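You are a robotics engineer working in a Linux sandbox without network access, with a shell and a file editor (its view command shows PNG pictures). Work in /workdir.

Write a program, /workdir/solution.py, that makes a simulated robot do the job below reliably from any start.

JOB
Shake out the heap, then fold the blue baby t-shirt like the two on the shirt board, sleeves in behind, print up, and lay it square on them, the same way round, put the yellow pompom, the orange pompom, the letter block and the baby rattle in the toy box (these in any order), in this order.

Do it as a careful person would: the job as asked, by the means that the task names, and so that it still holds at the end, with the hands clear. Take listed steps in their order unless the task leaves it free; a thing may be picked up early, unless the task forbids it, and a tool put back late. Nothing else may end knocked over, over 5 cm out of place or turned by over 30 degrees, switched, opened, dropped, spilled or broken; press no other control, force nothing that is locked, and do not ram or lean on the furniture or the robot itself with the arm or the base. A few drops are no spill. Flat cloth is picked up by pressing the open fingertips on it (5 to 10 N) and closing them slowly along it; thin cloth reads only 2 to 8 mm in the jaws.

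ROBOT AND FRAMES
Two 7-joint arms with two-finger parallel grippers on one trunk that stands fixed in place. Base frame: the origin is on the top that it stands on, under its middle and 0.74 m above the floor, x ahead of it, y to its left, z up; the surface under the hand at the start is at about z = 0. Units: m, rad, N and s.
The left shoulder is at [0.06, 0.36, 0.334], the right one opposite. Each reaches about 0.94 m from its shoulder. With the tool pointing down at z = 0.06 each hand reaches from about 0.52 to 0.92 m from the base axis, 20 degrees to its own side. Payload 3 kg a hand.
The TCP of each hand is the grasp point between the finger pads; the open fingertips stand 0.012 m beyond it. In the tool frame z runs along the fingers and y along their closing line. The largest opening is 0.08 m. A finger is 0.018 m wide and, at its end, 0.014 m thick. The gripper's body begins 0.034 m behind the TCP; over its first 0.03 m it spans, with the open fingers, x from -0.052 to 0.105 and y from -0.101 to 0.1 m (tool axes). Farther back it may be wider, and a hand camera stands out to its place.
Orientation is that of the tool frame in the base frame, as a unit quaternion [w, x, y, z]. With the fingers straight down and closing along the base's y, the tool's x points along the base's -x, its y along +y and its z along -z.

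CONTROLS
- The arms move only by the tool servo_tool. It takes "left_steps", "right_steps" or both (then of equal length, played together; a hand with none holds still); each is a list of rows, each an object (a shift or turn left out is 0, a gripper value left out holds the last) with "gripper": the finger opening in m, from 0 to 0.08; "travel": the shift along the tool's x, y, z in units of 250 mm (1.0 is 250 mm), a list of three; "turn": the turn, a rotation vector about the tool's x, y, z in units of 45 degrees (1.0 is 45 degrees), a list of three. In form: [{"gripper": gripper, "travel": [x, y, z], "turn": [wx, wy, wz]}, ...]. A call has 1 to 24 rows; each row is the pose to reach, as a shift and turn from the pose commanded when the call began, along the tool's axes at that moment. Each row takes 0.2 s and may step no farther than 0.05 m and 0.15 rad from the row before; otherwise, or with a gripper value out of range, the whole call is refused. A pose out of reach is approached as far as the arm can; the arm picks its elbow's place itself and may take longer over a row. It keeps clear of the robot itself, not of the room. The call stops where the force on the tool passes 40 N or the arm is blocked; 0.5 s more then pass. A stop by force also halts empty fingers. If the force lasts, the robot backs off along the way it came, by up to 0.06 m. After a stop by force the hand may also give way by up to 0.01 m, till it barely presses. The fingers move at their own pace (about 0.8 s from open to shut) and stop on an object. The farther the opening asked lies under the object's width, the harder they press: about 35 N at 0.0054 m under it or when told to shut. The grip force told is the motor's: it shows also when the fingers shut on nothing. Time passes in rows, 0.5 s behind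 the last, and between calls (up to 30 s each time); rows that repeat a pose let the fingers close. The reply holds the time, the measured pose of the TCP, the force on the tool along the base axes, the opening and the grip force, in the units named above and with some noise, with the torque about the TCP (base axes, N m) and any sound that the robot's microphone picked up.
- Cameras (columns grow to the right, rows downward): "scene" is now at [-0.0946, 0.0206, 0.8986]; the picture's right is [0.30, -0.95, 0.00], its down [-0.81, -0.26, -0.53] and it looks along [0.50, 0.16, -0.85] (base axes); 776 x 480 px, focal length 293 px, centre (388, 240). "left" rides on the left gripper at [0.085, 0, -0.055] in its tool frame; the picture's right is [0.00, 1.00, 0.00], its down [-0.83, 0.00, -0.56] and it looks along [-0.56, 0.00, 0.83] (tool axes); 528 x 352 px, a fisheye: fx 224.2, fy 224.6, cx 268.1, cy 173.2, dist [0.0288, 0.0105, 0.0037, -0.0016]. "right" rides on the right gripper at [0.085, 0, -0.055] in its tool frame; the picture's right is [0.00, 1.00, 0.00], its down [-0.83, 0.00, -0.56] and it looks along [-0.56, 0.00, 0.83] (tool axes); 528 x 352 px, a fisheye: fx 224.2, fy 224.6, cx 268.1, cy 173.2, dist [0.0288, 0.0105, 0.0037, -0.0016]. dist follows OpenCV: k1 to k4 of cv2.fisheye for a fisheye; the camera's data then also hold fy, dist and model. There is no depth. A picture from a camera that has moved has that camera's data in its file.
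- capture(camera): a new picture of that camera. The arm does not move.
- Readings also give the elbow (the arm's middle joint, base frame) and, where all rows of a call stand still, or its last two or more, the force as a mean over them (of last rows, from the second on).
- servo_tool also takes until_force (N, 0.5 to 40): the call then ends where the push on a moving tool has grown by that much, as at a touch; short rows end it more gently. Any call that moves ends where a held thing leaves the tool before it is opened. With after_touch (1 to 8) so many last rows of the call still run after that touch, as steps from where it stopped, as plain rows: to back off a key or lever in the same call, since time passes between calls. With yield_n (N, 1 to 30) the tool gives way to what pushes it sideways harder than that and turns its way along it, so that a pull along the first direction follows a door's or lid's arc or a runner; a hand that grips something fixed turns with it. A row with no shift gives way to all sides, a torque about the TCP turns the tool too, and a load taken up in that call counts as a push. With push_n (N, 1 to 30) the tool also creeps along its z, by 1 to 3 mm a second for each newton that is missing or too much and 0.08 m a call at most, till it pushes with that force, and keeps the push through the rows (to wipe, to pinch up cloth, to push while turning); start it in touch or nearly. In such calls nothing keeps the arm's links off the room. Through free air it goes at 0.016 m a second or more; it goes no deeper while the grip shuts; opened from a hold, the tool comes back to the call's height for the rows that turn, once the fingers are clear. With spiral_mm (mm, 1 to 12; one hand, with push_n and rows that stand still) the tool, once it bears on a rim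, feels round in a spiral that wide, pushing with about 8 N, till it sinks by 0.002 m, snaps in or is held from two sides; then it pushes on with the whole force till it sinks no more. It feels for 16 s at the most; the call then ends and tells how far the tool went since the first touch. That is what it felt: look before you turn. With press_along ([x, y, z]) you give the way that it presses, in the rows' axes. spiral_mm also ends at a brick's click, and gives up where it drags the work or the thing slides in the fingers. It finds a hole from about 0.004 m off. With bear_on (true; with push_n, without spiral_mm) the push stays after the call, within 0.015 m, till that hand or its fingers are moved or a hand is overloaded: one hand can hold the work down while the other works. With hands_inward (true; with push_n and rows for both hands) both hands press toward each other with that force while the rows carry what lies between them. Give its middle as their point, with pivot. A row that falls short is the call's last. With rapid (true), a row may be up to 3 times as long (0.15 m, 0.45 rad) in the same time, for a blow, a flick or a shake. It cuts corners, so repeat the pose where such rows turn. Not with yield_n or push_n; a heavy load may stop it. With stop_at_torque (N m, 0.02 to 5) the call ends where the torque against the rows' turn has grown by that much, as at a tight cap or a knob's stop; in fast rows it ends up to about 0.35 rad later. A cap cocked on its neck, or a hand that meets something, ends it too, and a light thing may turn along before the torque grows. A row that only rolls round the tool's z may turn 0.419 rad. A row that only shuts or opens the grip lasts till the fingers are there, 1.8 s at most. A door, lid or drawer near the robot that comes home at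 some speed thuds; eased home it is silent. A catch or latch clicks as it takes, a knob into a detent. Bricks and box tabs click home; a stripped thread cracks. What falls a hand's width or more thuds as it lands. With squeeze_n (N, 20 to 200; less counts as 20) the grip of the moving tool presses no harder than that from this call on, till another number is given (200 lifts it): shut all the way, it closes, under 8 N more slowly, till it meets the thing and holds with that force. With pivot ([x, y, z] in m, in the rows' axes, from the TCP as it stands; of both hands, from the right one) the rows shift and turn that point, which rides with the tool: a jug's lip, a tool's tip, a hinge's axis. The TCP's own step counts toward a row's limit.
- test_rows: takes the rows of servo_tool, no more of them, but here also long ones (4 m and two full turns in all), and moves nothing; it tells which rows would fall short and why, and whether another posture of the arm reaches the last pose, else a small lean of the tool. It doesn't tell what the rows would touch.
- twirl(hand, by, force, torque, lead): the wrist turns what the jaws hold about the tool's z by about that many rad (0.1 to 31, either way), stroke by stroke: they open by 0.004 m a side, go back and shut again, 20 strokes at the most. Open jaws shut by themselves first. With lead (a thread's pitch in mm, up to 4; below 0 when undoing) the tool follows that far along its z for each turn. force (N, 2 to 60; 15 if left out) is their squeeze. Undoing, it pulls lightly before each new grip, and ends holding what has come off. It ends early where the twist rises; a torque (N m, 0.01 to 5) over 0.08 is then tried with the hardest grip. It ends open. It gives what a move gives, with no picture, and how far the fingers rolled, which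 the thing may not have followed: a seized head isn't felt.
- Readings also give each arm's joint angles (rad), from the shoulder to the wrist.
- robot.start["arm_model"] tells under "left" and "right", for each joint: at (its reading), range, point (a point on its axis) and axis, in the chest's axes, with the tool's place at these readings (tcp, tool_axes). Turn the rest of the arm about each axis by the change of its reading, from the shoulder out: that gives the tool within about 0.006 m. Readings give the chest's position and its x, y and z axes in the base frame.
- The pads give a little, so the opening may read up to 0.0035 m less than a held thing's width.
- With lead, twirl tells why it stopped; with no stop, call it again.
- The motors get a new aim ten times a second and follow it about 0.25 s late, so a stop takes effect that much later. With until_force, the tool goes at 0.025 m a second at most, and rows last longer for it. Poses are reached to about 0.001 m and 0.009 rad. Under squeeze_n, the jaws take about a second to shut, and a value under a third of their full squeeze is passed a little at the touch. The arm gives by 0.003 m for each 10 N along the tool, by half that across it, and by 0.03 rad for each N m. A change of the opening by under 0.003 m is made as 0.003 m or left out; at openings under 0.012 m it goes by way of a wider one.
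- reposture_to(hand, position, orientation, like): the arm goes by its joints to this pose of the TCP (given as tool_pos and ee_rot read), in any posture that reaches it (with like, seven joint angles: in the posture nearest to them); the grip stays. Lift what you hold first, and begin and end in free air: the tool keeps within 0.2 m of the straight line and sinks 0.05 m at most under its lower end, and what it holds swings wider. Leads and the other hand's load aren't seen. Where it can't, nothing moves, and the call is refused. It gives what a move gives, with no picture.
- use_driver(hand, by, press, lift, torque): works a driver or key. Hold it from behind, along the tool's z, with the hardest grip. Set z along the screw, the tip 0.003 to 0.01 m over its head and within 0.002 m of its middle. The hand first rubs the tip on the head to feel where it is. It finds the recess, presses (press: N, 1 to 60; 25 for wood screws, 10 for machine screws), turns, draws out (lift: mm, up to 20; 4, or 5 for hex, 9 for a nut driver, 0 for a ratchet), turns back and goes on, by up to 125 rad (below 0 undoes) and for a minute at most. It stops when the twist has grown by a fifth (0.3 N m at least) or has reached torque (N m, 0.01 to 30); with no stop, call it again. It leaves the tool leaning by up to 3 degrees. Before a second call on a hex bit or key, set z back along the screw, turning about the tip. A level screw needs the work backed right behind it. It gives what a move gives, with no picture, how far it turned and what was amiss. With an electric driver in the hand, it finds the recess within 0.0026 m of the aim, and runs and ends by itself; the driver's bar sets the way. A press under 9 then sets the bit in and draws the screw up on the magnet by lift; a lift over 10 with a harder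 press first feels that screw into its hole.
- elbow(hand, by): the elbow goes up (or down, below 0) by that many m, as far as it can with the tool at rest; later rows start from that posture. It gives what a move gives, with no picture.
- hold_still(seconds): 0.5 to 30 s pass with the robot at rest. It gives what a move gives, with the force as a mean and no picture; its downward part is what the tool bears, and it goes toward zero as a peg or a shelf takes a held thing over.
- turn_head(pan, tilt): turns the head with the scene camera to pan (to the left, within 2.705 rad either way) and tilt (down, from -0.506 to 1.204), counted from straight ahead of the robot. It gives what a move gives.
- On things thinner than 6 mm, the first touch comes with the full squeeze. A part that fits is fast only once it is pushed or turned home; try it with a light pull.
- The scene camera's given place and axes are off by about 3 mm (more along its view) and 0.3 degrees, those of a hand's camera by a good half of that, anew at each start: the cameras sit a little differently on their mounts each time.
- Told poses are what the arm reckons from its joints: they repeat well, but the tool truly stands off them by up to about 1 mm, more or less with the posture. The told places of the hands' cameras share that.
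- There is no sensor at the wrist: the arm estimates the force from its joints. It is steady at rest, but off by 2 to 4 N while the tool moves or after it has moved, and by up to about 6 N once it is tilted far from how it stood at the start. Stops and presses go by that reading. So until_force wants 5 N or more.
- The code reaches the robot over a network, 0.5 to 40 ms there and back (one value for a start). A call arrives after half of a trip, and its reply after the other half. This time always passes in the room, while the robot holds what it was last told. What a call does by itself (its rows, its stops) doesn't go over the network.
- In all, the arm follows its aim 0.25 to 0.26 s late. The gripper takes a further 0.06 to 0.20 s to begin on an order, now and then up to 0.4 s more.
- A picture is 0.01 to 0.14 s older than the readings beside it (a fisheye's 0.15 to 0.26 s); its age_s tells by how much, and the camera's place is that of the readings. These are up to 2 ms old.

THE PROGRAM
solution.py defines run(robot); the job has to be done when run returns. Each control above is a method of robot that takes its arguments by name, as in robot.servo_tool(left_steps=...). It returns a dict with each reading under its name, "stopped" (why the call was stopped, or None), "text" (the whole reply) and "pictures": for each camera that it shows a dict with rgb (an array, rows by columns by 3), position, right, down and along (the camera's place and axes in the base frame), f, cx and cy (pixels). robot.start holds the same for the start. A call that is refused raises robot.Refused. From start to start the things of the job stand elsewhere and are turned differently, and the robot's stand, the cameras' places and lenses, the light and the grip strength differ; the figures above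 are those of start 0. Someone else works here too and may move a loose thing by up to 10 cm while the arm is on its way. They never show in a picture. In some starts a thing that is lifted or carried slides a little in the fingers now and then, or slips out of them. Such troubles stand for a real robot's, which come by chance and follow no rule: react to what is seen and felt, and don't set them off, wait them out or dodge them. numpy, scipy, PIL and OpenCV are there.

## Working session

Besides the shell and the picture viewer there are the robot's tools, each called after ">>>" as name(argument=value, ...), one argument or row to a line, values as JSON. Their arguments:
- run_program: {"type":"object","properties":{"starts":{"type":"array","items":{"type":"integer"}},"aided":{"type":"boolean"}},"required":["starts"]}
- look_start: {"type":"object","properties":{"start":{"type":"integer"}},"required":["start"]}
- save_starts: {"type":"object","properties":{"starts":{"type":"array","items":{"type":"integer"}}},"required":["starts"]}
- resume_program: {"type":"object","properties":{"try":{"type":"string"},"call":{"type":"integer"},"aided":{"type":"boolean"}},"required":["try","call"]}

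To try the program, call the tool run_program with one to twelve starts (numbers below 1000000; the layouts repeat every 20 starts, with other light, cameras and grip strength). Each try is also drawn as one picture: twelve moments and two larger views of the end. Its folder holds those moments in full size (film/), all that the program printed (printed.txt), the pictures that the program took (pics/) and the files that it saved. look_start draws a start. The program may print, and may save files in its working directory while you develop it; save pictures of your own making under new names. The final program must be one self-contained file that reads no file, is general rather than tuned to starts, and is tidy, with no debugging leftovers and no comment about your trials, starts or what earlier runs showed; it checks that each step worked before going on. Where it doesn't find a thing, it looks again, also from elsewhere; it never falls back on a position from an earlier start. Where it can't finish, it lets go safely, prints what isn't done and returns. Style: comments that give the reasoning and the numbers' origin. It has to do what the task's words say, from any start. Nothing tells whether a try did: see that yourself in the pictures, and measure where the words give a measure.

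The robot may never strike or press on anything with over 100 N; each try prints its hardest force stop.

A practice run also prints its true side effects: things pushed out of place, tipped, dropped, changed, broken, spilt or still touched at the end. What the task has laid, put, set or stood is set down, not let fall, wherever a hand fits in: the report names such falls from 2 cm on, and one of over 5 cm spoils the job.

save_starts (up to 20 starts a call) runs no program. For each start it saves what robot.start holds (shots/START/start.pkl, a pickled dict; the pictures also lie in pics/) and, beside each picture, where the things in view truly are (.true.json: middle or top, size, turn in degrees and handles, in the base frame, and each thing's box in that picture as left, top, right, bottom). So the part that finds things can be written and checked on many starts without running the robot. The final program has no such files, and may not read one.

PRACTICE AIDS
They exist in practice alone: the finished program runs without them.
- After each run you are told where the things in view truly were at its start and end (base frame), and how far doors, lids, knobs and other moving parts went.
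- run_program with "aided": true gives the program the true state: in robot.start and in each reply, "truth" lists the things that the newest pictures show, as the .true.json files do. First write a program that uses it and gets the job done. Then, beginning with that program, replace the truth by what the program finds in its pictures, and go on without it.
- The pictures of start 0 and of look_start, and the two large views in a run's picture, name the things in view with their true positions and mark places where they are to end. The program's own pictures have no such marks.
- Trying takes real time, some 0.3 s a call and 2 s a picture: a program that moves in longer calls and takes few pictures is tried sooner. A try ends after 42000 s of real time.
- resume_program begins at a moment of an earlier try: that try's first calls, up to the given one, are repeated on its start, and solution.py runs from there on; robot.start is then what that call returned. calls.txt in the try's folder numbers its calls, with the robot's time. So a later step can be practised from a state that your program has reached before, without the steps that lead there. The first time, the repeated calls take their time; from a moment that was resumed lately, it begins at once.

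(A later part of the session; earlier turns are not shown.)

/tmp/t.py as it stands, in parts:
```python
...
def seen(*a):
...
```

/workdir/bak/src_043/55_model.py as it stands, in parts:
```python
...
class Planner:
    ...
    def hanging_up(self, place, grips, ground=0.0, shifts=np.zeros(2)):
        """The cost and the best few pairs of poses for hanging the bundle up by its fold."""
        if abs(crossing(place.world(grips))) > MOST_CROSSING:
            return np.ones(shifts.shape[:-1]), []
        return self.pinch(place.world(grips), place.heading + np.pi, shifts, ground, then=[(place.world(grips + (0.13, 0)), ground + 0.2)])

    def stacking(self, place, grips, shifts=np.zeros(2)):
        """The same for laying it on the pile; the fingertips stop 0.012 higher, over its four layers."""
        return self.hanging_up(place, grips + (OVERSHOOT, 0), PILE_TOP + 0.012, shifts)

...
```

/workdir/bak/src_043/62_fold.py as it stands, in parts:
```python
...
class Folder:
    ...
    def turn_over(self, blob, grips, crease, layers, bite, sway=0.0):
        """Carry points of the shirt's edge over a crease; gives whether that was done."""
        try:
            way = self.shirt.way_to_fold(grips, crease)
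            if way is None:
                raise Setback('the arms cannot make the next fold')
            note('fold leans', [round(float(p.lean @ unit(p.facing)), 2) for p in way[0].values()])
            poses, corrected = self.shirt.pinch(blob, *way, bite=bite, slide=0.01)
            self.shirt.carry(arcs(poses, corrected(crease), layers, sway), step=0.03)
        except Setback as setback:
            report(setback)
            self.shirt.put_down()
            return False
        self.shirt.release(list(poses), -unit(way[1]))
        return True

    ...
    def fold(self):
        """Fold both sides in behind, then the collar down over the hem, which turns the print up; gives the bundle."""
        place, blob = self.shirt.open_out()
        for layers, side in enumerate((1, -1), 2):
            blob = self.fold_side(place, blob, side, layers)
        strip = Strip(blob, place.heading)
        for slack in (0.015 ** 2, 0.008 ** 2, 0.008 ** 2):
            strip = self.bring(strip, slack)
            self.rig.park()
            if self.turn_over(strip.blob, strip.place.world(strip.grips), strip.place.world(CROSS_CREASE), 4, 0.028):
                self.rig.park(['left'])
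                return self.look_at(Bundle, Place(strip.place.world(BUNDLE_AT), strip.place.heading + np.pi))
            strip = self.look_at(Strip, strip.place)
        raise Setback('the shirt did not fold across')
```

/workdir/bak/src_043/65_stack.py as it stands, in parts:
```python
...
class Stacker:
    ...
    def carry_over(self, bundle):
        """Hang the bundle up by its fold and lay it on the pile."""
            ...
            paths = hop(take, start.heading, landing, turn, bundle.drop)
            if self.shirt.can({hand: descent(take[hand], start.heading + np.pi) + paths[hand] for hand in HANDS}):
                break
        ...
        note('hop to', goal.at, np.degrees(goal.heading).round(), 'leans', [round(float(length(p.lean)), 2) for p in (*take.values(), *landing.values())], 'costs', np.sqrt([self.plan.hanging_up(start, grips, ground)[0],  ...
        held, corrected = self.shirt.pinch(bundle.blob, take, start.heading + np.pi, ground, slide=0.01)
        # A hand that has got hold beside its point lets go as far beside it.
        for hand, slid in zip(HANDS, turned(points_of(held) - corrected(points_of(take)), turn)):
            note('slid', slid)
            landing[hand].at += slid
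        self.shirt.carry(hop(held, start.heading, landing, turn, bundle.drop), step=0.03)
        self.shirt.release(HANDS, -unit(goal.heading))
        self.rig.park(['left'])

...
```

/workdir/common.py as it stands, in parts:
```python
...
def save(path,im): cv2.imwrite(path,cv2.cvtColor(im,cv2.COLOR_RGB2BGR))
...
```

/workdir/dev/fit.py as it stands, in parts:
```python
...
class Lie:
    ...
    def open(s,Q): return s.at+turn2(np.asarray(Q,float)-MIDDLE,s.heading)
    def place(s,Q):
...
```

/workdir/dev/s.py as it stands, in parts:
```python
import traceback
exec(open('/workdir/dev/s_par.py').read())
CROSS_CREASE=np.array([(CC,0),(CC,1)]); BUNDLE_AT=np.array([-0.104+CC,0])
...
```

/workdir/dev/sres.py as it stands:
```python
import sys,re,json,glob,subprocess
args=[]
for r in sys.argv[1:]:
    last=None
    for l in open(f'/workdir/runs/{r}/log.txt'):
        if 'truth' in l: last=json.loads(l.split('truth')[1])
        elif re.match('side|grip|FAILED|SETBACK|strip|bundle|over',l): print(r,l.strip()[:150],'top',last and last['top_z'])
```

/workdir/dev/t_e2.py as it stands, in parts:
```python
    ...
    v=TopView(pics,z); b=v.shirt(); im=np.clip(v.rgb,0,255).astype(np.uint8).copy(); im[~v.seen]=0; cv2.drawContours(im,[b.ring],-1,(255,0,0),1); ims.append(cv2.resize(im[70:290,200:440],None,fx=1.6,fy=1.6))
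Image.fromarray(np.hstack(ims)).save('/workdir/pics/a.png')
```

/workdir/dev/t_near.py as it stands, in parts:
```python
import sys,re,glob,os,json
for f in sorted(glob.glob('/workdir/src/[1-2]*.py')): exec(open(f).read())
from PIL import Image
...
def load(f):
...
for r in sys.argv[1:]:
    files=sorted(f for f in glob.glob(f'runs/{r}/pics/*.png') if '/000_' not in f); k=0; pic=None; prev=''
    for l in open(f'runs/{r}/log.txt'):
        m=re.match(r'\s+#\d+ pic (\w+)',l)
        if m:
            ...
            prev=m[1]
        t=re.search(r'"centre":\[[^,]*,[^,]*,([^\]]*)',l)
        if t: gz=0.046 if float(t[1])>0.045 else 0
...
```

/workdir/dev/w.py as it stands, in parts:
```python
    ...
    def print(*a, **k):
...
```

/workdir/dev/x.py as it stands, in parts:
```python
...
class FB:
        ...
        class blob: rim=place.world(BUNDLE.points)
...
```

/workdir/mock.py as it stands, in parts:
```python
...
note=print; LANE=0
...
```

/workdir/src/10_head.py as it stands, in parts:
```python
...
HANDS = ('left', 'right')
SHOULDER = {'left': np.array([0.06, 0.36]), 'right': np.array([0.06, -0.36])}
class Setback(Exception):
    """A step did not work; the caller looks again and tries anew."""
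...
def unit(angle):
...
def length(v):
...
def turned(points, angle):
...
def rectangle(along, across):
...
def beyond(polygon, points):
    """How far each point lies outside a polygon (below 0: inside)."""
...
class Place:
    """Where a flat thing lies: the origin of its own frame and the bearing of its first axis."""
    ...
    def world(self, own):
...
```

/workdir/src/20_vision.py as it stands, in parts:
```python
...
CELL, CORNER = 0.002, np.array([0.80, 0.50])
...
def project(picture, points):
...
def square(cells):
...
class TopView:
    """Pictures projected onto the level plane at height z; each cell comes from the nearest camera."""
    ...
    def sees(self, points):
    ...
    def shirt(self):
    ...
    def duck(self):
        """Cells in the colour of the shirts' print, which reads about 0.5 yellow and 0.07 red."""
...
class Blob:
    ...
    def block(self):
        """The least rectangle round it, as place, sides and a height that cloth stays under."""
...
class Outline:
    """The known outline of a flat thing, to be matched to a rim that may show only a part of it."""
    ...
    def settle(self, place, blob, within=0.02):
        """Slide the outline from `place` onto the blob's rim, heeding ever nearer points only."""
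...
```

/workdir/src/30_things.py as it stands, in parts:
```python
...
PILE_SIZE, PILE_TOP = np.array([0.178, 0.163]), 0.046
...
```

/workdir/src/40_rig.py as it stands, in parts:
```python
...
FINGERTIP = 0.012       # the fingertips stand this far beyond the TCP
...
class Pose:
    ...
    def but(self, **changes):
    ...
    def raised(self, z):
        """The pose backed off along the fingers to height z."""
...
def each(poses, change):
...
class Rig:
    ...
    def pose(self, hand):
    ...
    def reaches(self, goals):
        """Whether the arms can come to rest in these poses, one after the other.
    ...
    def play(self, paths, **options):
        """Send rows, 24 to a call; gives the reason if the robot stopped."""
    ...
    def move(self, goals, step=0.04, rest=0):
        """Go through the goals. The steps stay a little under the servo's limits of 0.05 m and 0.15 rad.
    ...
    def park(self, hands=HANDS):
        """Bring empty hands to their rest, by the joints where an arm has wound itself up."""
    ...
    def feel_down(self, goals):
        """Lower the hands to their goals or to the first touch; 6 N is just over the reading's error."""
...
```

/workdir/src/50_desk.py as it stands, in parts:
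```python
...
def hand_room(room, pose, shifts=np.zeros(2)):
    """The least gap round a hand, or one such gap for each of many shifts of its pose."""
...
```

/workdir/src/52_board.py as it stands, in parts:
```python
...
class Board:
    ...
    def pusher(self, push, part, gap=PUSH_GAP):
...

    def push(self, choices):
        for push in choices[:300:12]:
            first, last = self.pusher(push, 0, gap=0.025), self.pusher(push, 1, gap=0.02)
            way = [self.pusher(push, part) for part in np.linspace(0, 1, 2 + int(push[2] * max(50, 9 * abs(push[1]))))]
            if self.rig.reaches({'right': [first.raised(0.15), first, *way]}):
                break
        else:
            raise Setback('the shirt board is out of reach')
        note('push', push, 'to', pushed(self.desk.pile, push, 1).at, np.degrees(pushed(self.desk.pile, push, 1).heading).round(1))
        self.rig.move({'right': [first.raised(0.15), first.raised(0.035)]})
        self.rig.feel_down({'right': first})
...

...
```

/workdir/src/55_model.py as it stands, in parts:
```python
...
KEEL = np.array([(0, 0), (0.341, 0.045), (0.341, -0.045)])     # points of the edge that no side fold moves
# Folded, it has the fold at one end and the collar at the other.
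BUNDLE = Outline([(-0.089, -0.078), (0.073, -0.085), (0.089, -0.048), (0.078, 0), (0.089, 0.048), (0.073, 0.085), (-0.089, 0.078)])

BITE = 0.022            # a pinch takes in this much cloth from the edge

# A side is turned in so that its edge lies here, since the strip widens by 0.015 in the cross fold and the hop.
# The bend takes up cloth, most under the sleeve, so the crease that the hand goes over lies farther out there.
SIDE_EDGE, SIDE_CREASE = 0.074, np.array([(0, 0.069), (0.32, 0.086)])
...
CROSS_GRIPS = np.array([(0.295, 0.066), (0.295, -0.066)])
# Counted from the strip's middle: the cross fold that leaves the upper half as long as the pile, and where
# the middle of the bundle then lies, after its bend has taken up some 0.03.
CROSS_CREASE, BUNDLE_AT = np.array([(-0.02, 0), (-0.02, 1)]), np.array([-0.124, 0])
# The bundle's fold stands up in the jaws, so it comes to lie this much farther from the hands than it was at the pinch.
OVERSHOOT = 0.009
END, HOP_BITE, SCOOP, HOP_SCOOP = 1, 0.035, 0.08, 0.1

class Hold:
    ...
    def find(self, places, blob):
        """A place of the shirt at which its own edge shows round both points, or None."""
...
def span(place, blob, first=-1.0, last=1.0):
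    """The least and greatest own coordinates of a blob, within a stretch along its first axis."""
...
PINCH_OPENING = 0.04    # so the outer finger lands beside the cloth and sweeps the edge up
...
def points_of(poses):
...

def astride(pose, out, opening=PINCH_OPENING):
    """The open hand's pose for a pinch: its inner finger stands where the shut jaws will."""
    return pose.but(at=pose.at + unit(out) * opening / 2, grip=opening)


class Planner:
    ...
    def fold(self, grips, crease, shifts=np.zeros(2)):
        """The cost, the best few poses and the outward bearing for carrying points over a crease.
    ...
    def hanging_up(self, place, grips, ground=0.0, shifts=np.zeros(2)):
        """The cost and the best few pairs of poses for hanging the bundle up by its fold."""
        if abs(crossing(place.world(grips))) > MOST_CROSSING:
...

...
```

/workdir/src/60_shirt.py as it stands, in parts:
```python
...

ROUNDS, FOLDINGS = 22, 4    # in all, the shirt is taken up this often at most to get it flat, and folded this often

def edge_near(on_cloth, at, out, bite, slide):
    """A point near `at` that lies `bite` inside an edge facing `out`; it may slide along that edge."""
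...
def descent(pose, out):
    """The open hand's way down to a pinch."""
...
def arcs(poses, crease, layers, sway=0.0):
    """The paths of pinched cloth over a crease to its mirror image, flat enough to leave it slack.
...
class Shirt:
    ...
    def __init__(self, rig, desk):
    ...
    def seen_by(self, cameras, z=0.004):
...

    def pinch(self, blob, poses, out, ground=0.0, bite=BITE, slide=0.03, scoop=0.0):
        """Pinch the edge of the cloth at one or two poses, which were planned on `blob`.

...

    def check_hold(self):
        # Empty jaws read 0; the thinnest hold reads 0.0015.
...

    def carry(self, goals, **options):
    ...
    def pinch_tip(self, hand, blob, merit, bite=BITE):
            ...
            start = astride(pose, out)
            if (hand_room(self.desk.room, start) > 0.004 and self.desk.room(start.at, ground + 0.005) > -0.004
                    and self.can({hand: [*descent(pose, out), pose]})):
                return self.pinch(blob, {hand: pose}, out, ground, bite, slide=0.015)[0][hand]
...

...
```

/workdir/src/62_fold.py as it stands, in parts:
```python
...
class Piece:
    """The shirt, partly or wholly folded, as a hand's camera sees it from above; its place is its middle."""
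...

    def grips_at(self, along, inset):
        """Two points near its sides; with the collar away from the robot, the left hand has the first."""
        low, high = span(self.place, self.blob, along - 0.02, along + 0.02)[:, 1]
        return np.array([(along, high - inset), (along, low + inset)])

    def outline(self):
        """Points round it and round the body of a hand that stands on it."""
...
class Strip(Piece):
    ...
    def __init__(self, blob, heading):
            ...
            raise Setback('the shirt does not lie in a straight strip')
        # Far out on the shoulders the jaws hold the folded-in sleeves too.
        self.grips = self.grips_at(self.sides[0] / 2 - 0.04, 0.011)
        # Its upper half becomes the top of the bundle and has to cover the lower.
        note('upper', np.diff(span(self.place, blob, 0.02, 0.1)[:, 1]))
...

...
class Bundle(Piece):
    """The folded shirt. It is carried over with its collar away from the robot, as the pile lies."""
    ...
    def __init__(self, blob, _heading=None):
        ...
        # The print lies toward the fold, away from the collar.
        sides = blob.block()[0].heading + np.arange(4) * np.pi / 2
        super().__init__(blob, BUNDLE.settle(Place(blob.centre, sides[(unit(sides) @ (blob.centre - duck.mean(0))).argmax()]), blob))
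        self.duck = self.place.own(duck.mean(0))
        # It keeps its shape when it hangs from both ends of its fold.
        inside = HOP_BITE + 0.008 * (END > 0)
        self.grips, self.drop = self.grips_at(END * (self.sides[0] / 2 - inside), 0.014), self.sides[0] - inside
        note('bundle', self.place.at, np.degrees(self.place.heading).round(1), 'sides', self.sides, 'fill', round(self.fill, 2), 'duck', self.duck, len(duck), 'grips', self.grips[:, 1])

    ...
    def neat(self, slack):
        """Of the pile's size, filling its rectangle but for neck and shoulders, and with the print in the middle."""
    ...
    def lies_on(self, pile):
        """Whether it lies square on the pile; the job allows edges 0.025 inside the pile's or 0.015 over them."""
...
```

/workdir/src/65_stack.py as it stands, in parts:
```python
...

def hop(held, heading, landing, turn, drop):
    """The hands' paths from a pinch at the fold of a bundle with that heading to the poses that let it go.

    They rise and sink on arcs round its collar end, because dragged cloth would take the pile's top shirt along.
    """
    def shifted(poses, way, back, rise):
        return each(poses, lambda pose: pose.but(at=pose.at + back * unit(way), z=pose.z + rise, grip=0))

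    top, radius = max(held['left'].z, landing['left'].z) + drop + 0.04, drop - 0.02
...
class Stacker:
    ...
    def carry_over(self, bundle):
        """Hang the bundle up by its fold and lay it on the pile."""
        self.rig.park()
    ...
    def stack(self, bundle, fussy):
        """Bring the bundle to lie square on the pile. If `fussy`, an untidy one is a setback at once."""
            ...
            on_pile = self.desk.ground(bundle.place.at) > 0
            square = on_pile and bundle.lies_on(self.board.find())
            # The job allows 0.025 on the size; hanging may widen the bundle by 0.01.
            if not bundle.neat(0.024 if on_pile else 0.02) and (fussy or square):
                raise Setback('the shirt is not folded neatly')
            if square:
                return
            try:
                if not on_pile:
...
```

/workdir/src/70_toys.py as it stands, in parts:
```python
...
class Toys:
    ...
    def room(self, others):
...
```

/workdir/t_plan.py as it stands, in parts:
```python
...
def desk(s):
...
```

```bash
cd /workdir; sed -n '/^bring costs \[0.0/,$p' runs/043_start1/log.txt | grep -E "^(slide to|board|push|dock|SETBACK|bundle)|WHY" | sed -n 1,60p | cut -c1-260; grep -E "^(slide to|board|push)" runs/043_start1/log.txt | head -12; python3 - <<'E'
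import json
d=json.load(open('/workdir/shots/1/pics/000_scene.true.json'))
for t in d['things']:
    if t['name'] in('toy box','sewing tub'): print(t)
E
```

```text
bundle [ 0.387 -0.307] 209.3 sides [0.181 0.173] fill 0.91 duck [-0.012  0.004] 746 grips [ 0.074 -0.074]
bundle [ 0.43  -0.216] 287.3 sides [0.18  0.175] fill 0.92 duck [-0.011  0.004] 722 grips [ 0.075 -0.075]
bundle [ 0.451 -0.137] 355.9 sides [0.182 0.175] fill 0.91 duck [-0.011  0.007] 721 grips [ 0.074 -0.075]
dock cost 0.015
slide to [ 0.47 -0.41] 20.0
board [ 0.456 -0.591] -0.0
push [ 1.571 -2.     0.015] to [ 0.456 -0.606] -1.7
board [ 0.457 -0.601] -1.0
push [ 1.571 -5.     0.015] to [ 0.457 -0.616] -5.3
board [ 0.457 -0.613] -4.2
SETBACK the shirt board is out of reach
board [ 0.457 -0.613] -4.5
push [ 4.712 -3.5    0.071] to [ 0.471 -0.543] -18.8
board [ 0.474 -0.549] -19.7
push [4.712 5.    0.141] to [ 0.473 -0.411] 20.7
board [ 0.471 -0.415] 20.8
bundle [ 0.451 -0.137] 356.0 sides [0.183 0.175] fill 0.91 duck [-0.012  0.007] 725 grips [ 0.075 -0.076]
SETBACK the edge of the shirt is no longer where it was seen
bundle [ 0.451 -0.135] -1.8 sides [0.181 0.174] fill 0.92 duck [-0.011  0.005] 723 grips [ 0.075 -0.075]
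dock cost 0.015
slide to [ 0.47 -0.41] 20.0
board [ 0.471 -0.415] 20.8
bundle [ 0.451 -0.137] -4.1 sides [0.183 0.175] fill 0.91 duck [-0.012  0.007] 718 grips [ 0.074 -0.075]
SETBACK the edge of the shirt is no longer where it was seen
bundle [ 0.451 -0.136] -1.8 sides [0.181 0.176] fill 0.92 duck [-0.011  0.005] 720 grips [ 0.076 -0.076]
dock cost 0.015
slide to [ 0.47 -0.41] 20.0
board [ 0.471 -0.415] 20.7
bundle [ 0.451 -0.136] 357.0 sides [0.181 0.175] fill 0.92 duck [-0.011  0.006] 724 grips [ 0.074 -0.075]
SETBACK the edge of the shirt is no longer where it was seen
bundle [ 0.451 -0.137] 355.8 sides [0.183 0.175] fill 0.9 duck [-0.011  0.007] 724 grips [ 0.074 -0.075]
dock cost 0.015
slide to [ 0.47 -0.41] 20.0
board [ 0.471 -0.416] 20.9
bundle [ 0.451 -0.135] 358.4 sides [0.181 0.174] fill 0.92 duck [-0.011  0.005] 721 grips [ 0.075 -0.075]
SETBACK the edge of the shirt is no longer where it was seen
bundle [ 0.451 -0.137] 356.5 sides [0.182 0.174] fill 0.91 duck [-0.011  0.006] 720 grips [ 0.074 -0.075]
dock cost 0.015
slide to [ 0.47 -0.41] 20.0
board [ 0.469 -0.415] 20.7
bundle [ 0.45  -0.136] 357.2 sides [0.181 0.175] fill 0.92 duck [-0.011  0.006] 719 grips [ 0.075 -0.075]
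SETBACK the edge of the shirt is no longer where it was seen
bundle [ 0.451 -0.135] -1.6 sides [0.18  0.174] fill 0.92 duck [-0.011  0.005] 718 grips [ 0.075 -0.075]
SETBACK the folded shirt does not come to lie square on the pile
slide to [ 0.46  -0.598] 0.0
board [ 0.472 -0.416] 20.8
push [ 1.571 -5.5    0.127] to [ 0.473 -0.54 ] -19.2
board [ 0.472 -0.537] -18.3
push [1.571 5.    0.064] to [ 0.462 -0.6  ] 0.0
board [ 0.466 -0.593] -0.2
slide to [ 0.467 -0.451] -9.0
board [ 0.466 -0.593] 0.0
push [4.712 0.    0.113] to [ 0.466 -0.48 ] 0.0
board [ 0.466 -0.486] -0.5
push [ 4.712 -1.     0.015] to [ 0.466 -0.471] -1.4
board [ 0.466 -0.47 ] -2.2
push [4.712 0.5   0.015] to [ 0.467 -0.455] -1.8
board [ 0.467 -0.457] -2.3
slide to [ 0.46  -0.598] -0.0
board [ 0.467 -0.451] -8.9
push [1.571 1.    0.148] to [ 0.455 -0.598] -0.4
board [ 0.456 -0.591] -0.1
slide to [ 0.47 -0.41] 20.0
board [ 0.456 -0.591] -0.0
push [ 1.571 -2.     0.015] to [ 0.456 -0.606] -1.7
board [ 0.457 -0.601] -1.0
push [ 1.571 -5.     0.015] to [ 0.457 -0.616] -5.3
board [ 0.457 -0.613] -4.2
board [ 0.457 -0.613] -4.5
push [ 4.712 -3.5    0.071] to [ 0.471 -0.543] -18.8
{'name': 'toy box', 'top': [0.474, 0.176, 0.01], 'size': [0.174, 0.144], 'yaw': -87.0}
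{'name': 'toy box', 'centre': [0.474, 0.176, 0.031], 'size': [0.18, 0.15, 0.05], 'yaw': -87.0, 'tilt': 0, 'foot_top_z': [0.006, 0.056], 'box': [308, 206, 381, 263]}
{'name': 'sewing tub', 'centre': [0.679, 0.18, 0.035], 'size': [0.27, 0.2, 0.07], 'yaw': -90.0, 'tilt': 0, 'foot_top_z': [0.0, 0.07], 'box': [304, 143, 402, 212]}
```

```bash
cd /workdir; grep -E "^   #(26[6-9]|27[0-6]|35[3-9]|36[0-2]) " runs/043_start1/log.txt | cut -c1-230; grep -c "test:" runs/043_start*/log.txt
```

```text
   #266 [3437s t=452.4] 20 push_n r:[0.45,-0.134,0.021] Fz7 w79.7 e0.58  
   #267 [3450s t=453.3] 2 r:[0.45,-0.133,0.098] Fz-0 w79.9 e0.62  
   #268 [3454s t=455.3] 7 r:[0.492,-0.108,0.274] Fz0 w40.0 e0.63  
   #269 pic right
   #270 [3463s t=459.2] 14 r:[0.5,-0.615,0.3] Fz-0 w40.0 e0.62  
   #271 pic right
   #272 test: right hand would fall short: row 4, 5, 6, 7 (row 4: joint 1 at its end (1 is at the shoulder); short by 0.037 m and 0.157 rad; another posture of the arm reaches the last pose)
   #273 test: right hand would fall short: row 4, 5, 6, 7 (row 4: joint 1 at its end (1 is at the shoulder); short by 0.037 m and 0.175 rad; another posture of the arm reaches the last pose)
   #274 test: right hand would fall short: row 4, 5, 6, 7 (row 4: joint 1 at its end (1 is at the shoulder); short by 0.039 m and 0.175 rad; another posture of the arm reaches the last pose)
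   #275 test: right hand would fall short: row 4, 5, 6, 7 (row 4: joint 1 at its end (1 is at the shoulder); short by 0.037 m and 0.157 rad; another posture of the arm reaches the last pose)
   #276 test: right hand would fall short: row 4, 5, 6, 7 (row 4: joint 1 at its end (1 is at the shoulder); short by 0.038 m and 0.175 rad; another posture of the arm reaches the last pose)
   #353 test: right hand would fall short: row 4, 5, 6, 7, 8 (row 4: joint 1 at its end (1 is at the shoulder); short by 0.07 m and 0.349 rad; another posture of the arm reaches the last pose)
   #354 test: right hand would fall short: row 4, 5, 6, 7, 8 (row 4: joint 1 at its end (1 is at the shoulder); short by 0.073 m and 0.367 rad; another posture of the arm reaches the last pose)
   #356 [3532s t=490.2] 9 r:[0.42,-0.52,0.3] Fz0 w40.0 e0.62  
   #357 [3535s t=492.4] reposture_to hand position orientation like l:[0.378,0.359,0.303] Fz-1 w40.2 e0.61 r:[0.42,-0.52,0.3] Fz0 w40.0 e0.66  
   #358 [3539s t=494.9] 10 r:[0.499,-0.64,0.3] Fz-1 w40.0 e0.63  
   #359 pic right
   #361 [3545s t=498.9] 14 r:[0.393,-0.746,0.035] Fz-0 w79.9 e0.56  
   #362 [3547s t=500.2] 3 until_force r:[0.392,-0.738,0.016] Fz-1 w79.9 e0.55  
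runs/043_start1/log.txt:88
runs/043_start10/log.txt:24
runs/043_start14/log.txt:0
runs/043_start4/log.txt:9
runs/043_start6/log.txt:14
runs/043_start9/log.txt:4
```

```bash
cd /workdir; sed -n '/not folded neatly/,/slide to/p' runs/043_start4/log.txt | grep -v truth | cut -c1-250 | head -40; echo; sed -n '/not folded neatly/,/slide to/p' runs/043_start10/log.txt | grep -v truth | cut -c1-200 | head -30
```

```text
SETBACK the shirt is not folded neatly
   #243 [2811s t=400.5] 1 l:[0.378,0.359,0.303] Fz-1 w40.3 e0.62 r:[0.465,-0.405,0.3] Fz-1 w40.0 e0.66  
   #245 [2814s t=402.2] 6 l:[0.38,0.36,0.3] Fz-0 w40.3 e0.62 r:[0.42,-0.52,0.3] Fz-1 w40.0 e0.65  
   #247 [2815s t=403.2] 2 l:[0.379,0.36,0.3] Fz-0 w40.3 e0.62 r:[0.42,-0.52,0.299] Fz-2 w40.0 e0.65  
   #248 pic scene
   #249 [2818s t=404.6] 4 r:[0.434,-0.436,0.28] Fz1 w40.0 e0.65  
   #250 pic right
   #252 [2823s t=407.1] 6 r:[0.324,-0.341,0.187] Fz-1 w48.0 e0.52  
   #253 pic right
   #254 [2826s t=407.9] 3 r:[0.324,-0.341,0.182] Fz0 w48.0 e0.52  SHORT
      WHY  | [0.89, -1.08, -1.1, 3.03, -1.05, 1.13, -0.12] [-0.05, -0.61, 0.52]
   #255 [2827s t=408.7] 6 r:[0.324,-0.341,0.182] Fz0 w48.0 e0.52  SHORT
      WHY  | [0.89, -1.08, -1.1, 3.03, -1.05, 1.13, -0.12] [-0.05, -0.61, 0.52]
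   #256 [2828s t=409.4] 6 r:[0.324,-0.341,0.182] Fz0 w48.0 e0.52  SHORT
      WHY  | [0.89, -1.08, -1.1, 3.03, -1.05, 1.13, -0.12] [-0.05, -0.61, 0.52]
   #257 [2829s t=410.1] 6 r:[0.324,-0.341,0.182] Fz0 w48.0 e0.52  SHORT
      WHY  | [0.89, -1.08, -1.1, 3.03, -1.05, 1.13, -0.12] [-0.05, -0.61, 0.52]
   #258 [2831s t=410.9] 6 r:[0.324,-0.341,0.182] Fz0 w48.0 e0.52  SHORT
      WHY  | [0.89, -1.08, -1.1, 3.03, -1.05, 1.13, -0.12] [-0.05, -0.61, 0.52]
SETBACK the hands did not get where they were sent: None
   #259 [2832s t=411.8] 1 l:[0.38,0.36,0.3] Fz-1 w40.3 e0.62 r:[0.324,-0.341,0.182] Fz0 w40.0 e0.52  
   #261 [2835s t=413.7] 7 l:[0.381,0.36,0.3] Fz-1 w40.3 e0.62 r:[0.42,-0.521,0.3] Fz-0 w40.0 e0.54  
   #262 [2839s t=416.4] reposture_to hand position orientation like l:[0.381,0.36,0.3] Fz-1 w40.3 e0.62 r:[0.42,-0.52,0.3] Fz-1 w40.0 e0.66  
PRINT Not done with the shirt: the shirt does not lie neatly folded on the pile.
   #264 [2841s t=417.4] 2 l:[0.379,0.359,0.3] Fz-1 w40.3 e0.62 r:[0.42,-0.52,0.3] Fz-0 w40.0 e0.65  
   #265 pic scene
slide to [ 0.472 -0.41 ] 2.0

SETBACK the shirt is not folded neatly
   #216 [2624s t=382.2] 1 l:[0.378,0.359,0.303] Fz-0 w40.1 e0.63 r:[0.491,-0.39,0.3] Fz3 w40.2 e0.66  
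   #218 [2628s t=384.0] 6 l:[0.38,0.36,0.3] Fz-1 w40.1 e0.63 r:[0.419,-0.519,0.301] Fz2 w40.2 e0.66  
   #220 [2630s t=384.9] 2 l:[0.38,0.36,0.3] Fz0 w40.1 e0.63 r:[0.421,-0.52,0.301] Fz2 w40.2 e0.66  
   #221 pic scene
   #222 [2633s t=386.3] 4 r:[0.454,-0.425,0.279] Fz3 w40.2 e0.66  
   #223 pic right
   #225 [2638s t=387.9] 5 r:[0.523,-0.476,0.186] Fz3 w48.2 e0.65  
   #226 pic right
   #227 [2645s t=389.2] 3 r:[0.516,-0.47,0.092] Fz3 w48.2 e0.62  
   #228 [2672s t=391.2] 4 until_force r:[0.518,-0.47,0.065] Fz4 w48.0 e0.61 stopped in row 4 (right hand): the force on the tool changed by as much as was asked; the commanded pose now l 
   #229 [2699s t=393.2] 7 push_n r:[0.503,-0.453,0.064] Fz6 w3.6 e0.61  
   #230 [2710s t=393.9] 1 r:[0.502,-0.452,0.065] Fz4 w3.6 e0.61  
   #231 [2760s t=398.2] 18 r:[0.447,-0.004,0.53] Fz2 w3.6 e0.66  
   #232 [2780s t=400.1] 7 rapid r:[0.446,-0.004,0.53] Fz2 w3.6 e0.66  
   #233 [2819s t=404.2] 17 r:[0.281,-0.024,0.039] Fz2 w3.6 e0.61  
   #234 [2829s t=405.1] 1 r:[0.281,-0.024,0.039] Fz2 w17.6 e0.61  
   #235 [2843s t=406.9] 6 r:[0.28,-0.025,0.13] Fz1 w39.6 e0.65  
   #237 [2851s t=411.6] 17 l:[0.38,0.36,0.301] Fz-1 w40.1 e0.63 r:[0.421,-0.518,0.301] Fz3 w39.6 e0.66  
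   #238 pic scene
slide to [ 0.442 -0.519] 0.0
```

```bash
cd /workdir; python3 dev/sres.py $(ls runs | grep -E '^0(43|38|44)_') | grep -E "strip|bundle" | awk '{k=$1" "$2; if(k!=p) print; p=k}' | cut -c1-90,130-200 | sed 's/\[ *[0-9.-]* *[0-9.-]* *\] [0-9.-]* sides//' | awk '{print $1,$2,$3,$4,$5,$6,$7,$NF}' | head -5;  python3 - <<'E'
import re,json,glob
for f in sorted(glob.glob('/workdir/runs/0[34][3478]_*/log.txt')):
    if not re.search('/0(38|43|44)_',f): continue
    last=None; out=[]; prev=None
    for l in open(f):
        if 'truth' in l: last=json.loads(l.split('truth')[1])
        elif re.match('strip|bundle|over',l):
            k=l[:4]
            if k!=prev: out.append(f"{k} {last['top_z']:.3f}")
            prev=k
    print(f.split('/')[-2],' '.join(out))
E
```

```text
038_start12 strip [0.331 0.151] fill 0.99 top 0.032
038_start12 bundle [0.169 0.16 ] fill 0.96 0.012]
038_start13 strip [0.327 0.144] fill 0.96 top 0.047
038_start13 bundle [0.174 0.17 ] fill 0.91 -0.002
038_start18 strip [0.329 0.151] fill 0.97 top 0.042
038_start12 stri 0.032 bund 0.033 over 0.079 bund 0.079
038_start13 stri 0.047 bund 0.045 over 0.086
038_start18 stri 0.042 bund 0.042 over 0.081 bund 0.084
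038_start3 stri 0.057 bund 0.042 over 0.087 bund 0.087
038_start5 stri 0.027 bund 0.039 over 0.078 bund 0.077
038_start8 stri 0.038
043_start1 stri 0.037 bund 0.042
043_start10 stri 0.034 bund 0.041 over 0.088 stri 0.038 bund 0.034 over 0.086 bund 0.093 over 0.093 bund 0.094 over 0.094 bund 0.094 over 0.094 bund 0.094
043_start14 stri 0.029 bund 0.036 over 0.082
043_start4 stri 0.044 bund 0.045 over 0.083
043_start6 stri 0.039 bund 0.049 over 0.097
043_start9 stri 0.035 bund 0.037 over 0.079
044_start4 stri 0.044 bund 0.048 over 0.086
```

```bash
cd /workdir; cp bak/src_043/55_model.py bak/src_043/60_shirt.py bak/src_043/62_fold.py bak/src_043/65_stack.py src/
cat > dev/sub.py <<'E'
def sub(f,a,b):
    f='/workdir/src/'+f; s=open(f).read(); assert s.count(a)==1,(f,a,s.count(a)); open(f,'w').write(s.replace(a,b))
E
python3 - <<'E'
import sys; sys.path.insert(0,'/workdir/dev')
from sub import sub
f='55_model.py'
sub(f,"""# Folded, it has the fold at one end and the collar at the other.
BUNDLE = Outline([(-0.089, -0.078), (0.073, -0.085), (0.089, -0.048), (0.078, 0), (0.089, 0.048), (0.073, 0.085), (-0.089, 0.078)])
""","""# Folded, it has the fold at one end and the collar at the other; this outline is in shares of its sides.
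BUNDLE = np.array([(-0.5, -0.48), (0.38, -0.48), (0.5, -0.28), (0.42, 0), (0.5, 0.28), (0.38, 0.48), (-0.5, 0.48)])
""")
sub(f,"""# A side is turned in so that its edge lies here, since the strip widens by 0.015 in the cross fold and the hop.
""","""# A side is turned in so that its edge lies here, since the strip widens by 0.015 in the cross fold.
""")
sub(f,"""# Counted from the strip's middle: the cross fold that leaves the upper half as long as the pile, and where
# the middle of the bundle then lies, after its bend has taken up some 0.03.
CROSS_CREASE, BUNDLE_AT = np.array([(-0.02, 0), (-0.02, 1)]), np.array([-0.124, 0])
# The bundle's fold stands up in the jaws, so it comes to lie this much farther from the hands than it was at the pinch.
OVERSHOOT = 0.009
""","""# Counted from the strip's middle: the cross fold that leaves the upper half nearly as long as the pile and the
# hem 0.025 behind the collar's tips, and where the middle of the bundle then lies, after its bend has taken up some 0.03.
CROSS_CREASE, BUNDLE_AT = np.array([(-0.013, 0), (-0.013, 1)]), np.array([-0.11, 0])
# A bite at the shoulders has to reach the turned-in sleeves, and in the bundle the hem too.
STRIP_BITE, BUNDLE_BITE = 0.029, 0.036
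# What stood up in the jaws comes to lie this much farther from the hands than it was at the pinch.
OVERSHOOT = 0.003
""")
sub(f,'''"""The cost and the best few pairs of poses for hanging the bundle up by its fold."""''','''"""The cost and the best few pairs of poses for hanging the bundle up by its shoulders."""''')
sub(f,"place.heading + np.pi, shifts, ground, then=[(place.world(grips + (0.13, 0)), ground + 0.2)])","place.heading, shifts, ground, then=[(place.world(grips - (0.11, 0)), ground + 0.19)])")
sub(f,"grips + (OVERSHOOT, 0), PILE_TOP","grips - (OVERSHOOT, 0), PILE_TOP")

f='60_shirt.py'
s=open('/workdir/src/'+f).read()
a=s.index("    def pinch(self, blob, poses"); b=s.index("    def check_hold")
s=s[:a]+'''    def hover(self, blob, poses, out, ground, bite):
        """Look from just above a pinch; gives that look, where `blob` lies in it, and the share of the rim that agrees."""
        self.rig.move(each(poses, lambda pose: astride(pose, out, bite).raised(ground + 0.14)), rest=1)
        near, known = self.seen_by(poses, ground + 0.004), Outline(blob.polygon - blob.centre)
        shift = known.settle(Place(blob.centre, 0), near)
        return near, shift, np.mean(np.abs(beyond(known.polygon, shift.own(near.rim))) < 0.008)

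    def pinch(self, blob, poses, out, ground=0.0, bite=BITE, slide=0.03):
        """Pinch the edge of thin cloth at one or two poses, which were planned on `blob`.

        The last look puts them right; the correction is given back as a function of points.
        """
        near, shift, agreed = self.hover(blob, poses, out, ground, bite)
        if agreed < 0.6:
            shift = Place(blob.centre, 0)

        def corrected(points):
            return shift.world(points - blob.centre)

        def on_cloth(points):
            return np.where(near.view.sees(points), beyond(near.polygon, points), beyond(corrected(blob.polygon), points)) < 0

        out += shift.heading
        poses = each(poses, lambda pose: pose.but(at=edge_near(on_cloth, corrected(pose.at), out, bite, slide),
                                                  facing=pose.facing + shift.heading))
        return self.close_on(poses, out, ground, bite), corrected

    def scoop(self, blob, poses, out, ground, bite):
        """Pinch the shoulders of the folded shirt.

        Seen aslant it seems up to 0.012 narrower a side, so the last look only tells whether it is still there.
        """
        _, shift, agreed = self.hover(blob, poses, out, ground, bite)
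        if agreed < 0.45 or length(shift.at - blob.centre) > 0.015:
            raise Setback('the shirt is not where it was left')
        # The inner finger stands on 0.005 of pressed cloth; this tilt brings the outer one down to the desk.
        return self.close_on(poses, out, ground, bite, tilt=0.09)

    def close_on(self, poses, out, ground, bite, tilt=0.0):
        """Set the open fingers astride an edge that faces `out`, press and shut them; gives the poses of the hold."""
        starts = each(poses, lambda pose: astride(pose, out, bite))
        starts = each(starts, lambda start: start.but(at=start.at + FINGERTIP * tilt * unit(out), lean=start.lean + tilt * unit(out)))
        if any(hand_room(self.desk.room, start) < -0.005 for start in starts.values()):
            raise Setback('there is no room for the hand at the edge of the shirt')
        self.rig.move(each(starts, lambda start: start.raised(ground + 0.045)))
        self.rig.feel_down(each(starts, lambda start: start.raised(ground + 0.008)))
        # Pressed, even the folded shirt is only 0.007 thick; a hand that stops much higher has met something else.
        if any(self.rig.pose(hand).z > ground + FINGERTIP + 0.018 for hand in poses):
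            raise Setback('a hand did not get down to the cloth')
        # The hand follows the closing jaws so that the inner finger stands still and drags nothing.
        paths = {}
        for hand in poses:
            start, opening = self.rig.pose(hand), starts[hand].grip
            paths[hand] = [start.but(at=start.at - unit(out) * shut / 2, z=start.z - tilt * shut / 4, grip=opening - shut)
                           for shut in opening * np.array([0, 0, 0.2, 0.4, 0.6, 0.8, 1])]
        self.holding |= set(poses)
        self.rig.play(paths, push_n=7)
        # Easing off the desk keeps the last squeeze from wedging the fingers against it.
        self.rig.play({hand: [self.rig.pose(hand).but(z=self.rig.pose(hand).z + 0.002, grip=0)] for hand in poses})
        self.check_hold()
        return {hand: pose.but(z=self.rig.pose(hand).z, grip=0) for hand, pose in poses.items()}

'''+s[b:]
open('/workdir/src/'+f,'w').write(s)
sub(f,"""            if (hand_room(self.desk.room, start) > 0.004 and self.desk.room(start.at, ground + 0.005) > -0.004
                    and self.can""","""            # Nearer to its shoulder than 0.29 the arm is folded up.
            if (hand_room(self.desk.room, start) > 0.004 and self.desk.room(start.at, ground + 0.005) > -0.004
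                    and length(start.at - SHOULDER[hand]) > 0.29 and self.can""")
sub(f,"ROUNDS, FOLDINGS = 22, 4 ","ROUNDS, FOLDINGS = 22, 5 ")
f='55_model.py'
sub(f,'''def astride(pose, out, opening=PINCH_OPENING):
    """The open hand's pose for a pinch: its inner finger stands where the shut jaws will."""
''','''def astride(pose, out, bite=BITE):
    """The open hand's pose for a pinch: its inner finger stands where the shut jaws will."""
    opening = PINCH_OPENING + max(bite - BITE, 0)
''')

f='62_fold.py'
sub(f,'''    def grips_at(self, along, inset):
        """Two points near its sides; with the collar away from the robot, the left hand has the first."""
        low, high = span(self.place, self.blob, along - 0.02, along + 0.02)[:, 1]
        return np.array([(along, high - inset), (along, low + inset)])
''','''    def shoulders(self, bite):
        """Two points that lie `bite` inside its collar end; with that end away from the robot, the left hand has the first."""
        top, own = self.sides[0] / 2, self.place.own(self.blob.points)
        low, high = span(self.place, self.blob, top - 0.035, top - 0.015)[:, 1]
        # Far out the jaws hold the turned-in sleeves too; nearer than 0.108 to each other the hands would touch.
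        asides = (low + high) / 2 + np.array([1, -1]) * np.clip((high - low) / 2 - 0.013, 0.054, 0.066)
        return np.array([(own[np.abs(own[:, 1] - aside) < 0.005, 0].max(initial=top - 0.02) - bite, aside) for aside in asides])
''')
sub(f,"""        # Far out on the shoulders the jaws hold the folded-in sleeves too.
        self.grips = self.grips_at(self.sides[0] / 2 - 0.04, 0.011)
""","""        self.grips = self.shoulders(STRIP_BITE)
""")
sub(f,"""        sides = blob.block()[0].heading + np.arange(4) * np.pi / 2
        super().__init__(blob, BUNDLE.settle(Place(blob.centre, sides[(unit(sides) @ (blob.centre - duck.mean(0))).argmax()]), blob))
        self.duck = self.place.own(duck.mean(0))
        # It keeps its shape when it hangs from both ends of its fold.
        self.grips, self.drop = self.grips_at(BITE - self.sides[0] / 2, 0.014), self.sides[0] - BITE
""","""        ways = blob.block()[0].heading + np.arange(4) * np.pi / 2
        rough = Piece(blob, Place(blob.centre, ways[(unit(ways) @ (blob.centre - duck.mean(0))).argmax()]))
        super().__init__(blob, Outline(BUNDLE * rough.sides).settle(rough.place, blob))
        self.duck, self.duck_area = self.place.own(duck.mean(0)), len(duck) * CELL ** 2
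        # Hung from shoulders and hem together, it is shut at both ends, and nothing in it can unroll.
        self.grips = self.shoulders(BUNDLE_BITE)
        self.drop = self.sides[0] / 2 + self.grips[:, 0].mean()
""")
sub(f,"""'grips', self.grips[:, 1])""","""'grips', self.grips.ravel())""")
sub(f,"""            poses, corrected = self.shirt.pinch(blob, *way, bite=bite, slide=0.01)
            self.shirt.carry(arcs(poses, corrected(crease), layers, sway), step=0.03)
""","""            if len(grips) == 2:
                poses = self.shirt.scoop(blob, *way, 0.0, bite)
            else:
                poses, corrected = self.shirt.pinch(blob, *way, 0.0, bite, slide=0.01)
                crease = corrected(crease)
            self.shirt.carry(arcs(poses, crease, layers, sway), step=0.03)
""")
sub(f,"strip.place.world(CROSS_CREASE), 4, 0.028):","strip.place.world(CROSS_CREASE), 4, STRIP_BITE):")

f='65_stack.py'
sub(f,'''def hop(held, heading, landing, turn, drop):
    """The hands' paths from a pinch at the fold of a bundle with that heading to the poses that let it go.

    They rise and sink on arcs round its collar end, because dragged cloth would take the pile's top shirt along.
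    """
    def shifted(poses, way, back, rise):
        return each(poses, lambda pose: pose.but(at=pose.at + back * unit(way), z=pose.z + rise, grip=0))
''','''def hop(held, heading, landing, turn, drop):
    """The hands' paths from a pinch at the shoulders of a bundle with that heading to the poses that let it go.

    They rise and sink on arcs round its fold, because dragged cloth would take the pile's top shirt along.
    """
    def shifted(poses, way, back, rise):
        return each(poses, lambda pose: pose.but(at=pose.at - back * unit(way), z=pose.z + rise, grip=0))
''')
sub(f,"Hang the bundle up by its fold and","Hang the bundle up by its shoulders and")
sub(f,"descent(take[hand], start.heading + np.pi)","descent(take[hand], start.heading)")
sub(f,"""        held, corrected = self.shirt.pinch(bundle.blob, take, start.heading + np.pi, ground, slide=0.01)
        # A hand that has got hold beside its point lets go as far beside it.
        for hand, slid in zip(HANDS, turned(points_of(held) - corrected(points_of(take)), turn)):
            note('slid', slid)
            landing[hand].at += slid
""","""        held = self.shirt.scoop(bundle.blob, take, start.heading, ground, BUNDLE_BITE)
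""")
sub(f,"-unit(goal.heading))","unit(goal.heading))")

f='52_board.py'
sub(f,"""    def push(self, choices):
        for push in choices[:300:12]:
            first, last = self.pusher(push, 0, gap=0.025), self.pusher(push, 1, gap=0.02)
            way = [self.pusher(push, part) for part in np.linspace(0, 1, 2 + int(push[2] * max(50, 9 * abs(push[1]))))]
            if self.rig.reaches({'right': [first.raised(0.15), first, *way]}):
                break
""","""    def push(self, choices):
        for tried, push in enumerate([*choices[:24:12], *choices[:300:12]]):
            if tried == 2:
                # The arm may have wound itself up; from its rest it reaches more.
                self.rig.park(['right'])
            first, last = self.pusher(push, 0, gap=0.025), self.pusher(push, 1, gap=0.02)
            way = [self.pusher(push, part) for part in np.linspace(0, 1, 2 + int(push[2] * max(50, 9 * abs(push[1]))))]
            if self.rig.reaches({'right': [first.raised(0.15), first, *way]}):
                break
""")
E
grep -n "astride(" src/*.py; grep -n "def neat" -A4 src/62_fold.py; cat dev/t_mock.py | head -60
```

```text
src/55_model.py:130:def astride(pose, out, bite=BITE):
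src/55_model.py:170:        stages = [each(poses, lambda pose: astride(pose, out))]
src/55_model.py:199:            costs = np.array([self.crowding('right', astride(pose, out), shifts) for pose in poses])
src/60_shirt.py:26:    return [astride(pose, out).raised(pose.z + 0.125), astride(pose, out)]
src/60_shirt.py:88:        self.rig.move(each(poses, lambda pose: astride(pose, out, bite).raised(ground + 0.14)), rest=1)
src/60_shirt.py:126:        starts = each(poses, lambda pose: astride(pose, out, bite))
src/60_shirt.py:205:            start = astride(pose, out)
75:    def neat(self, slack):
76-        """Of the pile's size, filling its rectangle but for neck and shoulders, and with the print in the middle."""
77-        return np.abs(self.sides - PILE_SIZE).max() < slack and self.fill > 0.85 and abs(self.duck[1]) < 0.02
78-
79-    def lies_on(self, pile):
exec(open('/workdir/mock.py').read())
import time
YEL=(230,200,50)
for st in map(int,sys.argv[1:]):
    M=Mock(st); g=Rig(M); d=desk(st); B=Board(g,d); d.place_pile(B.aside()); S=Shirt(g,d); F=Folder(S); K=Stacker(F,B); print('== start',st,'lane',d.lane,'wall',d.wall)
    P=Place((0.3,d.lane-0.22),np.radians(25))
    M.poly=[(P.world(SHIRT.polygon),BLUE)]
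    if st==0: 
        blob=S.look_closely(P.world((0.17,0)),0.42); attempt('side',lambda:F.fold_side(P,blob,1,2))
    def show(place,kind):
        M.poly=[(place.world(rectangle(0.332,0.154)),BLUE)] if kind is Strip else [(place.world(BUNDLE.polygon),BLUE),(place.world(rectangle(0.05,0.05)-(0.03,0)),YEL)]
    real=F.slide
    def slide(piece,goal):
        p=real(piece,goal); show(p,type(piece)); return p
    F.slide=slide
    Q=Place(P.world((0.17,0)),P.heading); show(Q,Strip); t=time.time()
    s=attempt('bring',lambda:F.bring(F.look_at(Strip,Q),0.015**2)); print(time.time()-t)
    attempt('cross',lambda:F.turn_over(s.blob,s.place.world(s.grips),s.place.world(CROSS_CREASE),4,0.028))
    Q=Place(s.place.world(BUNDLE_AT),s.place.heading+np.pi); show(Q,Bundle); M.z=0.008
    b=attempt('bring',lambda:F.bring(F.look_at(Bundle,Q),0.02**2))
    d.place_pile(K.dock(b)); attempt('hop',lambda:K.carry_over(b))
```

```bash
cd /workdir; python3 - <<'E'
import sys; sys.path.insert(0,'/workdir/dev')
from sub import sub
f='62_fold.py'
sub(f,'''    def neat(self, slack):
        """Of the pile's size, filling its rectangle but for neck and shoulders, and with the print in the middle."""
        return np.abs(self.sides - PILE_SIZE).max() < slack and self.fill > 0.85 and abs(self.duck[1]) < 0.02
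''','''    def square(self):
        """Of the pile's size, filling its rectangle but for neck and shoulders, and with the print in the middle.

        The job allows 0.025 on the size; a blurred edge makes it seem 0.003 larger.
        """
        return np.abs(self.sides - 0.003 - PILE_SIZE).max() < 0.021 and self.fill > 0.85 and abs(self.duck[1]) < 0.02

    def smooth(self):
        """Pleats in the top hide a part of the print, which covers 0.0028 when flat."""
        return self.duck_area > 0.0023
''')
f='65_stack.py'
sub(f,'''            square = on_pile and bundle.lies_on(self.board.find())
            # The job allows 0.025 on the size; hanging may widen the bundle by 0.01.
            if not bundle.neat(0.024 if on_pile else 0.02) and (fussy or square):
                raise Setback('the shirt is not folded neatly')
            if square:
                return
''','''            placed = on_pile and bundle.lies_on(self.board.find())
            # Hanging may still draw pleats out, but it won't change the outline.
            if not (bundle.square() and (bundle.smooth() or not on_pile)) and (fussy or placed):
                raise Setback('the shirt is not folded neatly')
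            if placed:
                return
''')
E
sed -i 's/place.world(BUNDLE.polygon)/place.world(BUNDLE*(0.172,0.162))/; s/4,0.028))/4,STRIP_BITE))/' dev/t_mock.py; python3 dev/t_mock.py 0 1 2>&1 | tail -40 | cut -c1-200
cat > dev/t_bun.py <<'E'
import sys,re,glob,os,json
for f in sorted(glob.glob('/workdir/src/[1-6]*.py')): exec(open(f).read())
def note(*a): pass
from PIL import Image
N=250; HALF=0.125; tiles=[]
def load(f):
    p=json.load(open(f[:-4]+'.json')); p['rgb']=np.array(Image.open(f).convert('RGB')); return p
for r in sys.argv[1:]:
    files=sorted(f for f in glob.glob(f'runs/{r}/pics/*.png') if '/000_' not in f); k=0; seen=[]
    if 'resumed' in open(f'runs/{r}/calls.txt').read() or r.startswith('044'): k=1
    for l in open(f'runs/{r}/log.txt'):
        if re.match(r'\s+#\d+ pic (\w+)',l): k+=1
        t=re.search(r'"centre":\[[^,]*,[^,]*,([^\]]*)',l)
        if t: gz=0.046 if float(t[1])>0.045 else 0
        if l.startswith('bundle') and gz not in seen[-1:]:
            seen.append(gz); p=load(files[k-1]); b=Bundle(TopView([p],gz+0.008).shirt())
            a=HALF-2*HALF/N*np.arange(N); g=b.place.world(np.stack(np.meshgrid(a,a,indexing='ij'),-1))
            u,v=project(p,np.dstack([g,np.full((N,N),gz+0.008)]))
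            im=np.clip(cv2.remap(p['rgb'],np.float32(u-.5),np.float32(v-.5),cv2.INTER_CUBIC)*1.25,0,255).astype(np.uint8)
            px=lambda q:(int((HALF-q[1])*N/2/HALF),int((HALF-q[0])*N/2/HALF))
            cv2.rectangle(im,px(b.sides/2),px(-b.sides/2),(255,0,0),1)
            for q in b.grips: cv2.circle(im,px(q),3,(0,255,0),1)
            cv2.putText(im,f'{r[1:3]}/{r[9:]} {b.sides.round(3)} {b.duck_area*1e4:.0f} {int(b.square())}',(3,14),0,0.45,(255,255,0),1); tiles.append(im)
cols=6; tiles+=[0*tiles[0]]*(-len(tiles)%cols)
Image.fromarray(np.vstack([np.hstack(tiles[i:i+cols]) for i in range(0,len(tiles),cols)])).save('/workdir/pics/a.png')
E
python3 dev/t_bun.py $(ls runs | grep -E '^0(43|38|44)_')
```

```text
setback side a side of the shirt did not fold in straight
strip [ 0.454 -0.26 ] 25.0 sides [0.329 0.154] fill 1.01
upper [0.154]
bring costs [0.015 0.013]
OK bring 0.9 s
0.7012746334075928
fold leans [-0.32, -0.24]
OK cross 15.0 s
bundle [ 0.356 -0.306] 205.0 sides [0.169 0.156] fill 0.98 duck [-0.028  0.   ] 650 grips [ 0.043  0.064  0.042 -0.064]
bring costs [1.035 0.024]
slide cloth to [ 0.403 -0.226] 285.0 goal [ 0.44  -0.162] -10.0
bundle [ 0.402 -0.224] 285.2 sides [0.168 0.156] fill 0.98 duck [-0.028 -0.   ] 651 grips [ 0.041  0.065  0.042 -0.065]
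bring costs [0.085 0.019]
slide cloth to [ 0.44  -0.162] 350.0 goal [ 0.44  -0.162] -10.0
bundle [ 0.438 -0.162] 350.0 sides [0.169 0.155] fill 0.99 duck [-0.028 -0.   ] 645 grips [ 0.042  0.065  0.042 -0.065]
bring costs [0.018 0.018]
OK bring 30.5 s
dock cost 0.021
hop to [ 0.39 -0.45] 0.0 leans [0.32, 0.24, 0.32, 0.24] costs [0.013 0.013]
OK hop 27.3 s
== start 1 lane -0.10400000000000004 wall 0.7789999999999999
strip [ 0.454 -0.252] 25.0 sides [0.329 0.154] fill 1.01
upper [0.154]
bring costs [0.014 0.013]
OK bring 2.1 s
0.5541155338287354
fold leans [-0.32, -0.24]
OK cross 15.2 s
bundle [ 0.357 -0.298] 205.0 sides [0.169 0.156] fill 0.98 duck [-0.028 -0.   ] 650 grips [ 0.042  0.065  0.042 -0.064]
bring costs [1.028 0.023]
slide cloth to [ 0.403 -0.224] 285.0 goal [ 0.44  -0.164] -10.0
bundle [ 0.402 -0.222] 285.3 sides [0.169 0.156] fill 0.98 duck [-0.028 -0.   ] 650 grips [ 0.043  0.064  0.041 -0.064]
bring costs [0.084 0.019]
slide cloth to [ 0.44  -0.154] 350.0 goal [ 0.44  -0.154] -10.0
bundle [ 0.438 -0.154] 349.8 sides [0.169 0.156] fill 0.98 duck [-0.028  0.   ] 652 grips [ 0.042  0.065  0.042 -0.065]
bring costs [0.018 0.018]
OK bring 30.1 s
dock cost 0.02
hop to [ 0.41 -0.44] 0.0 leans [0.32, 0.24, 0.32, 0.24] costs [0.013 0.013]
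OK hop 26.7 s
```

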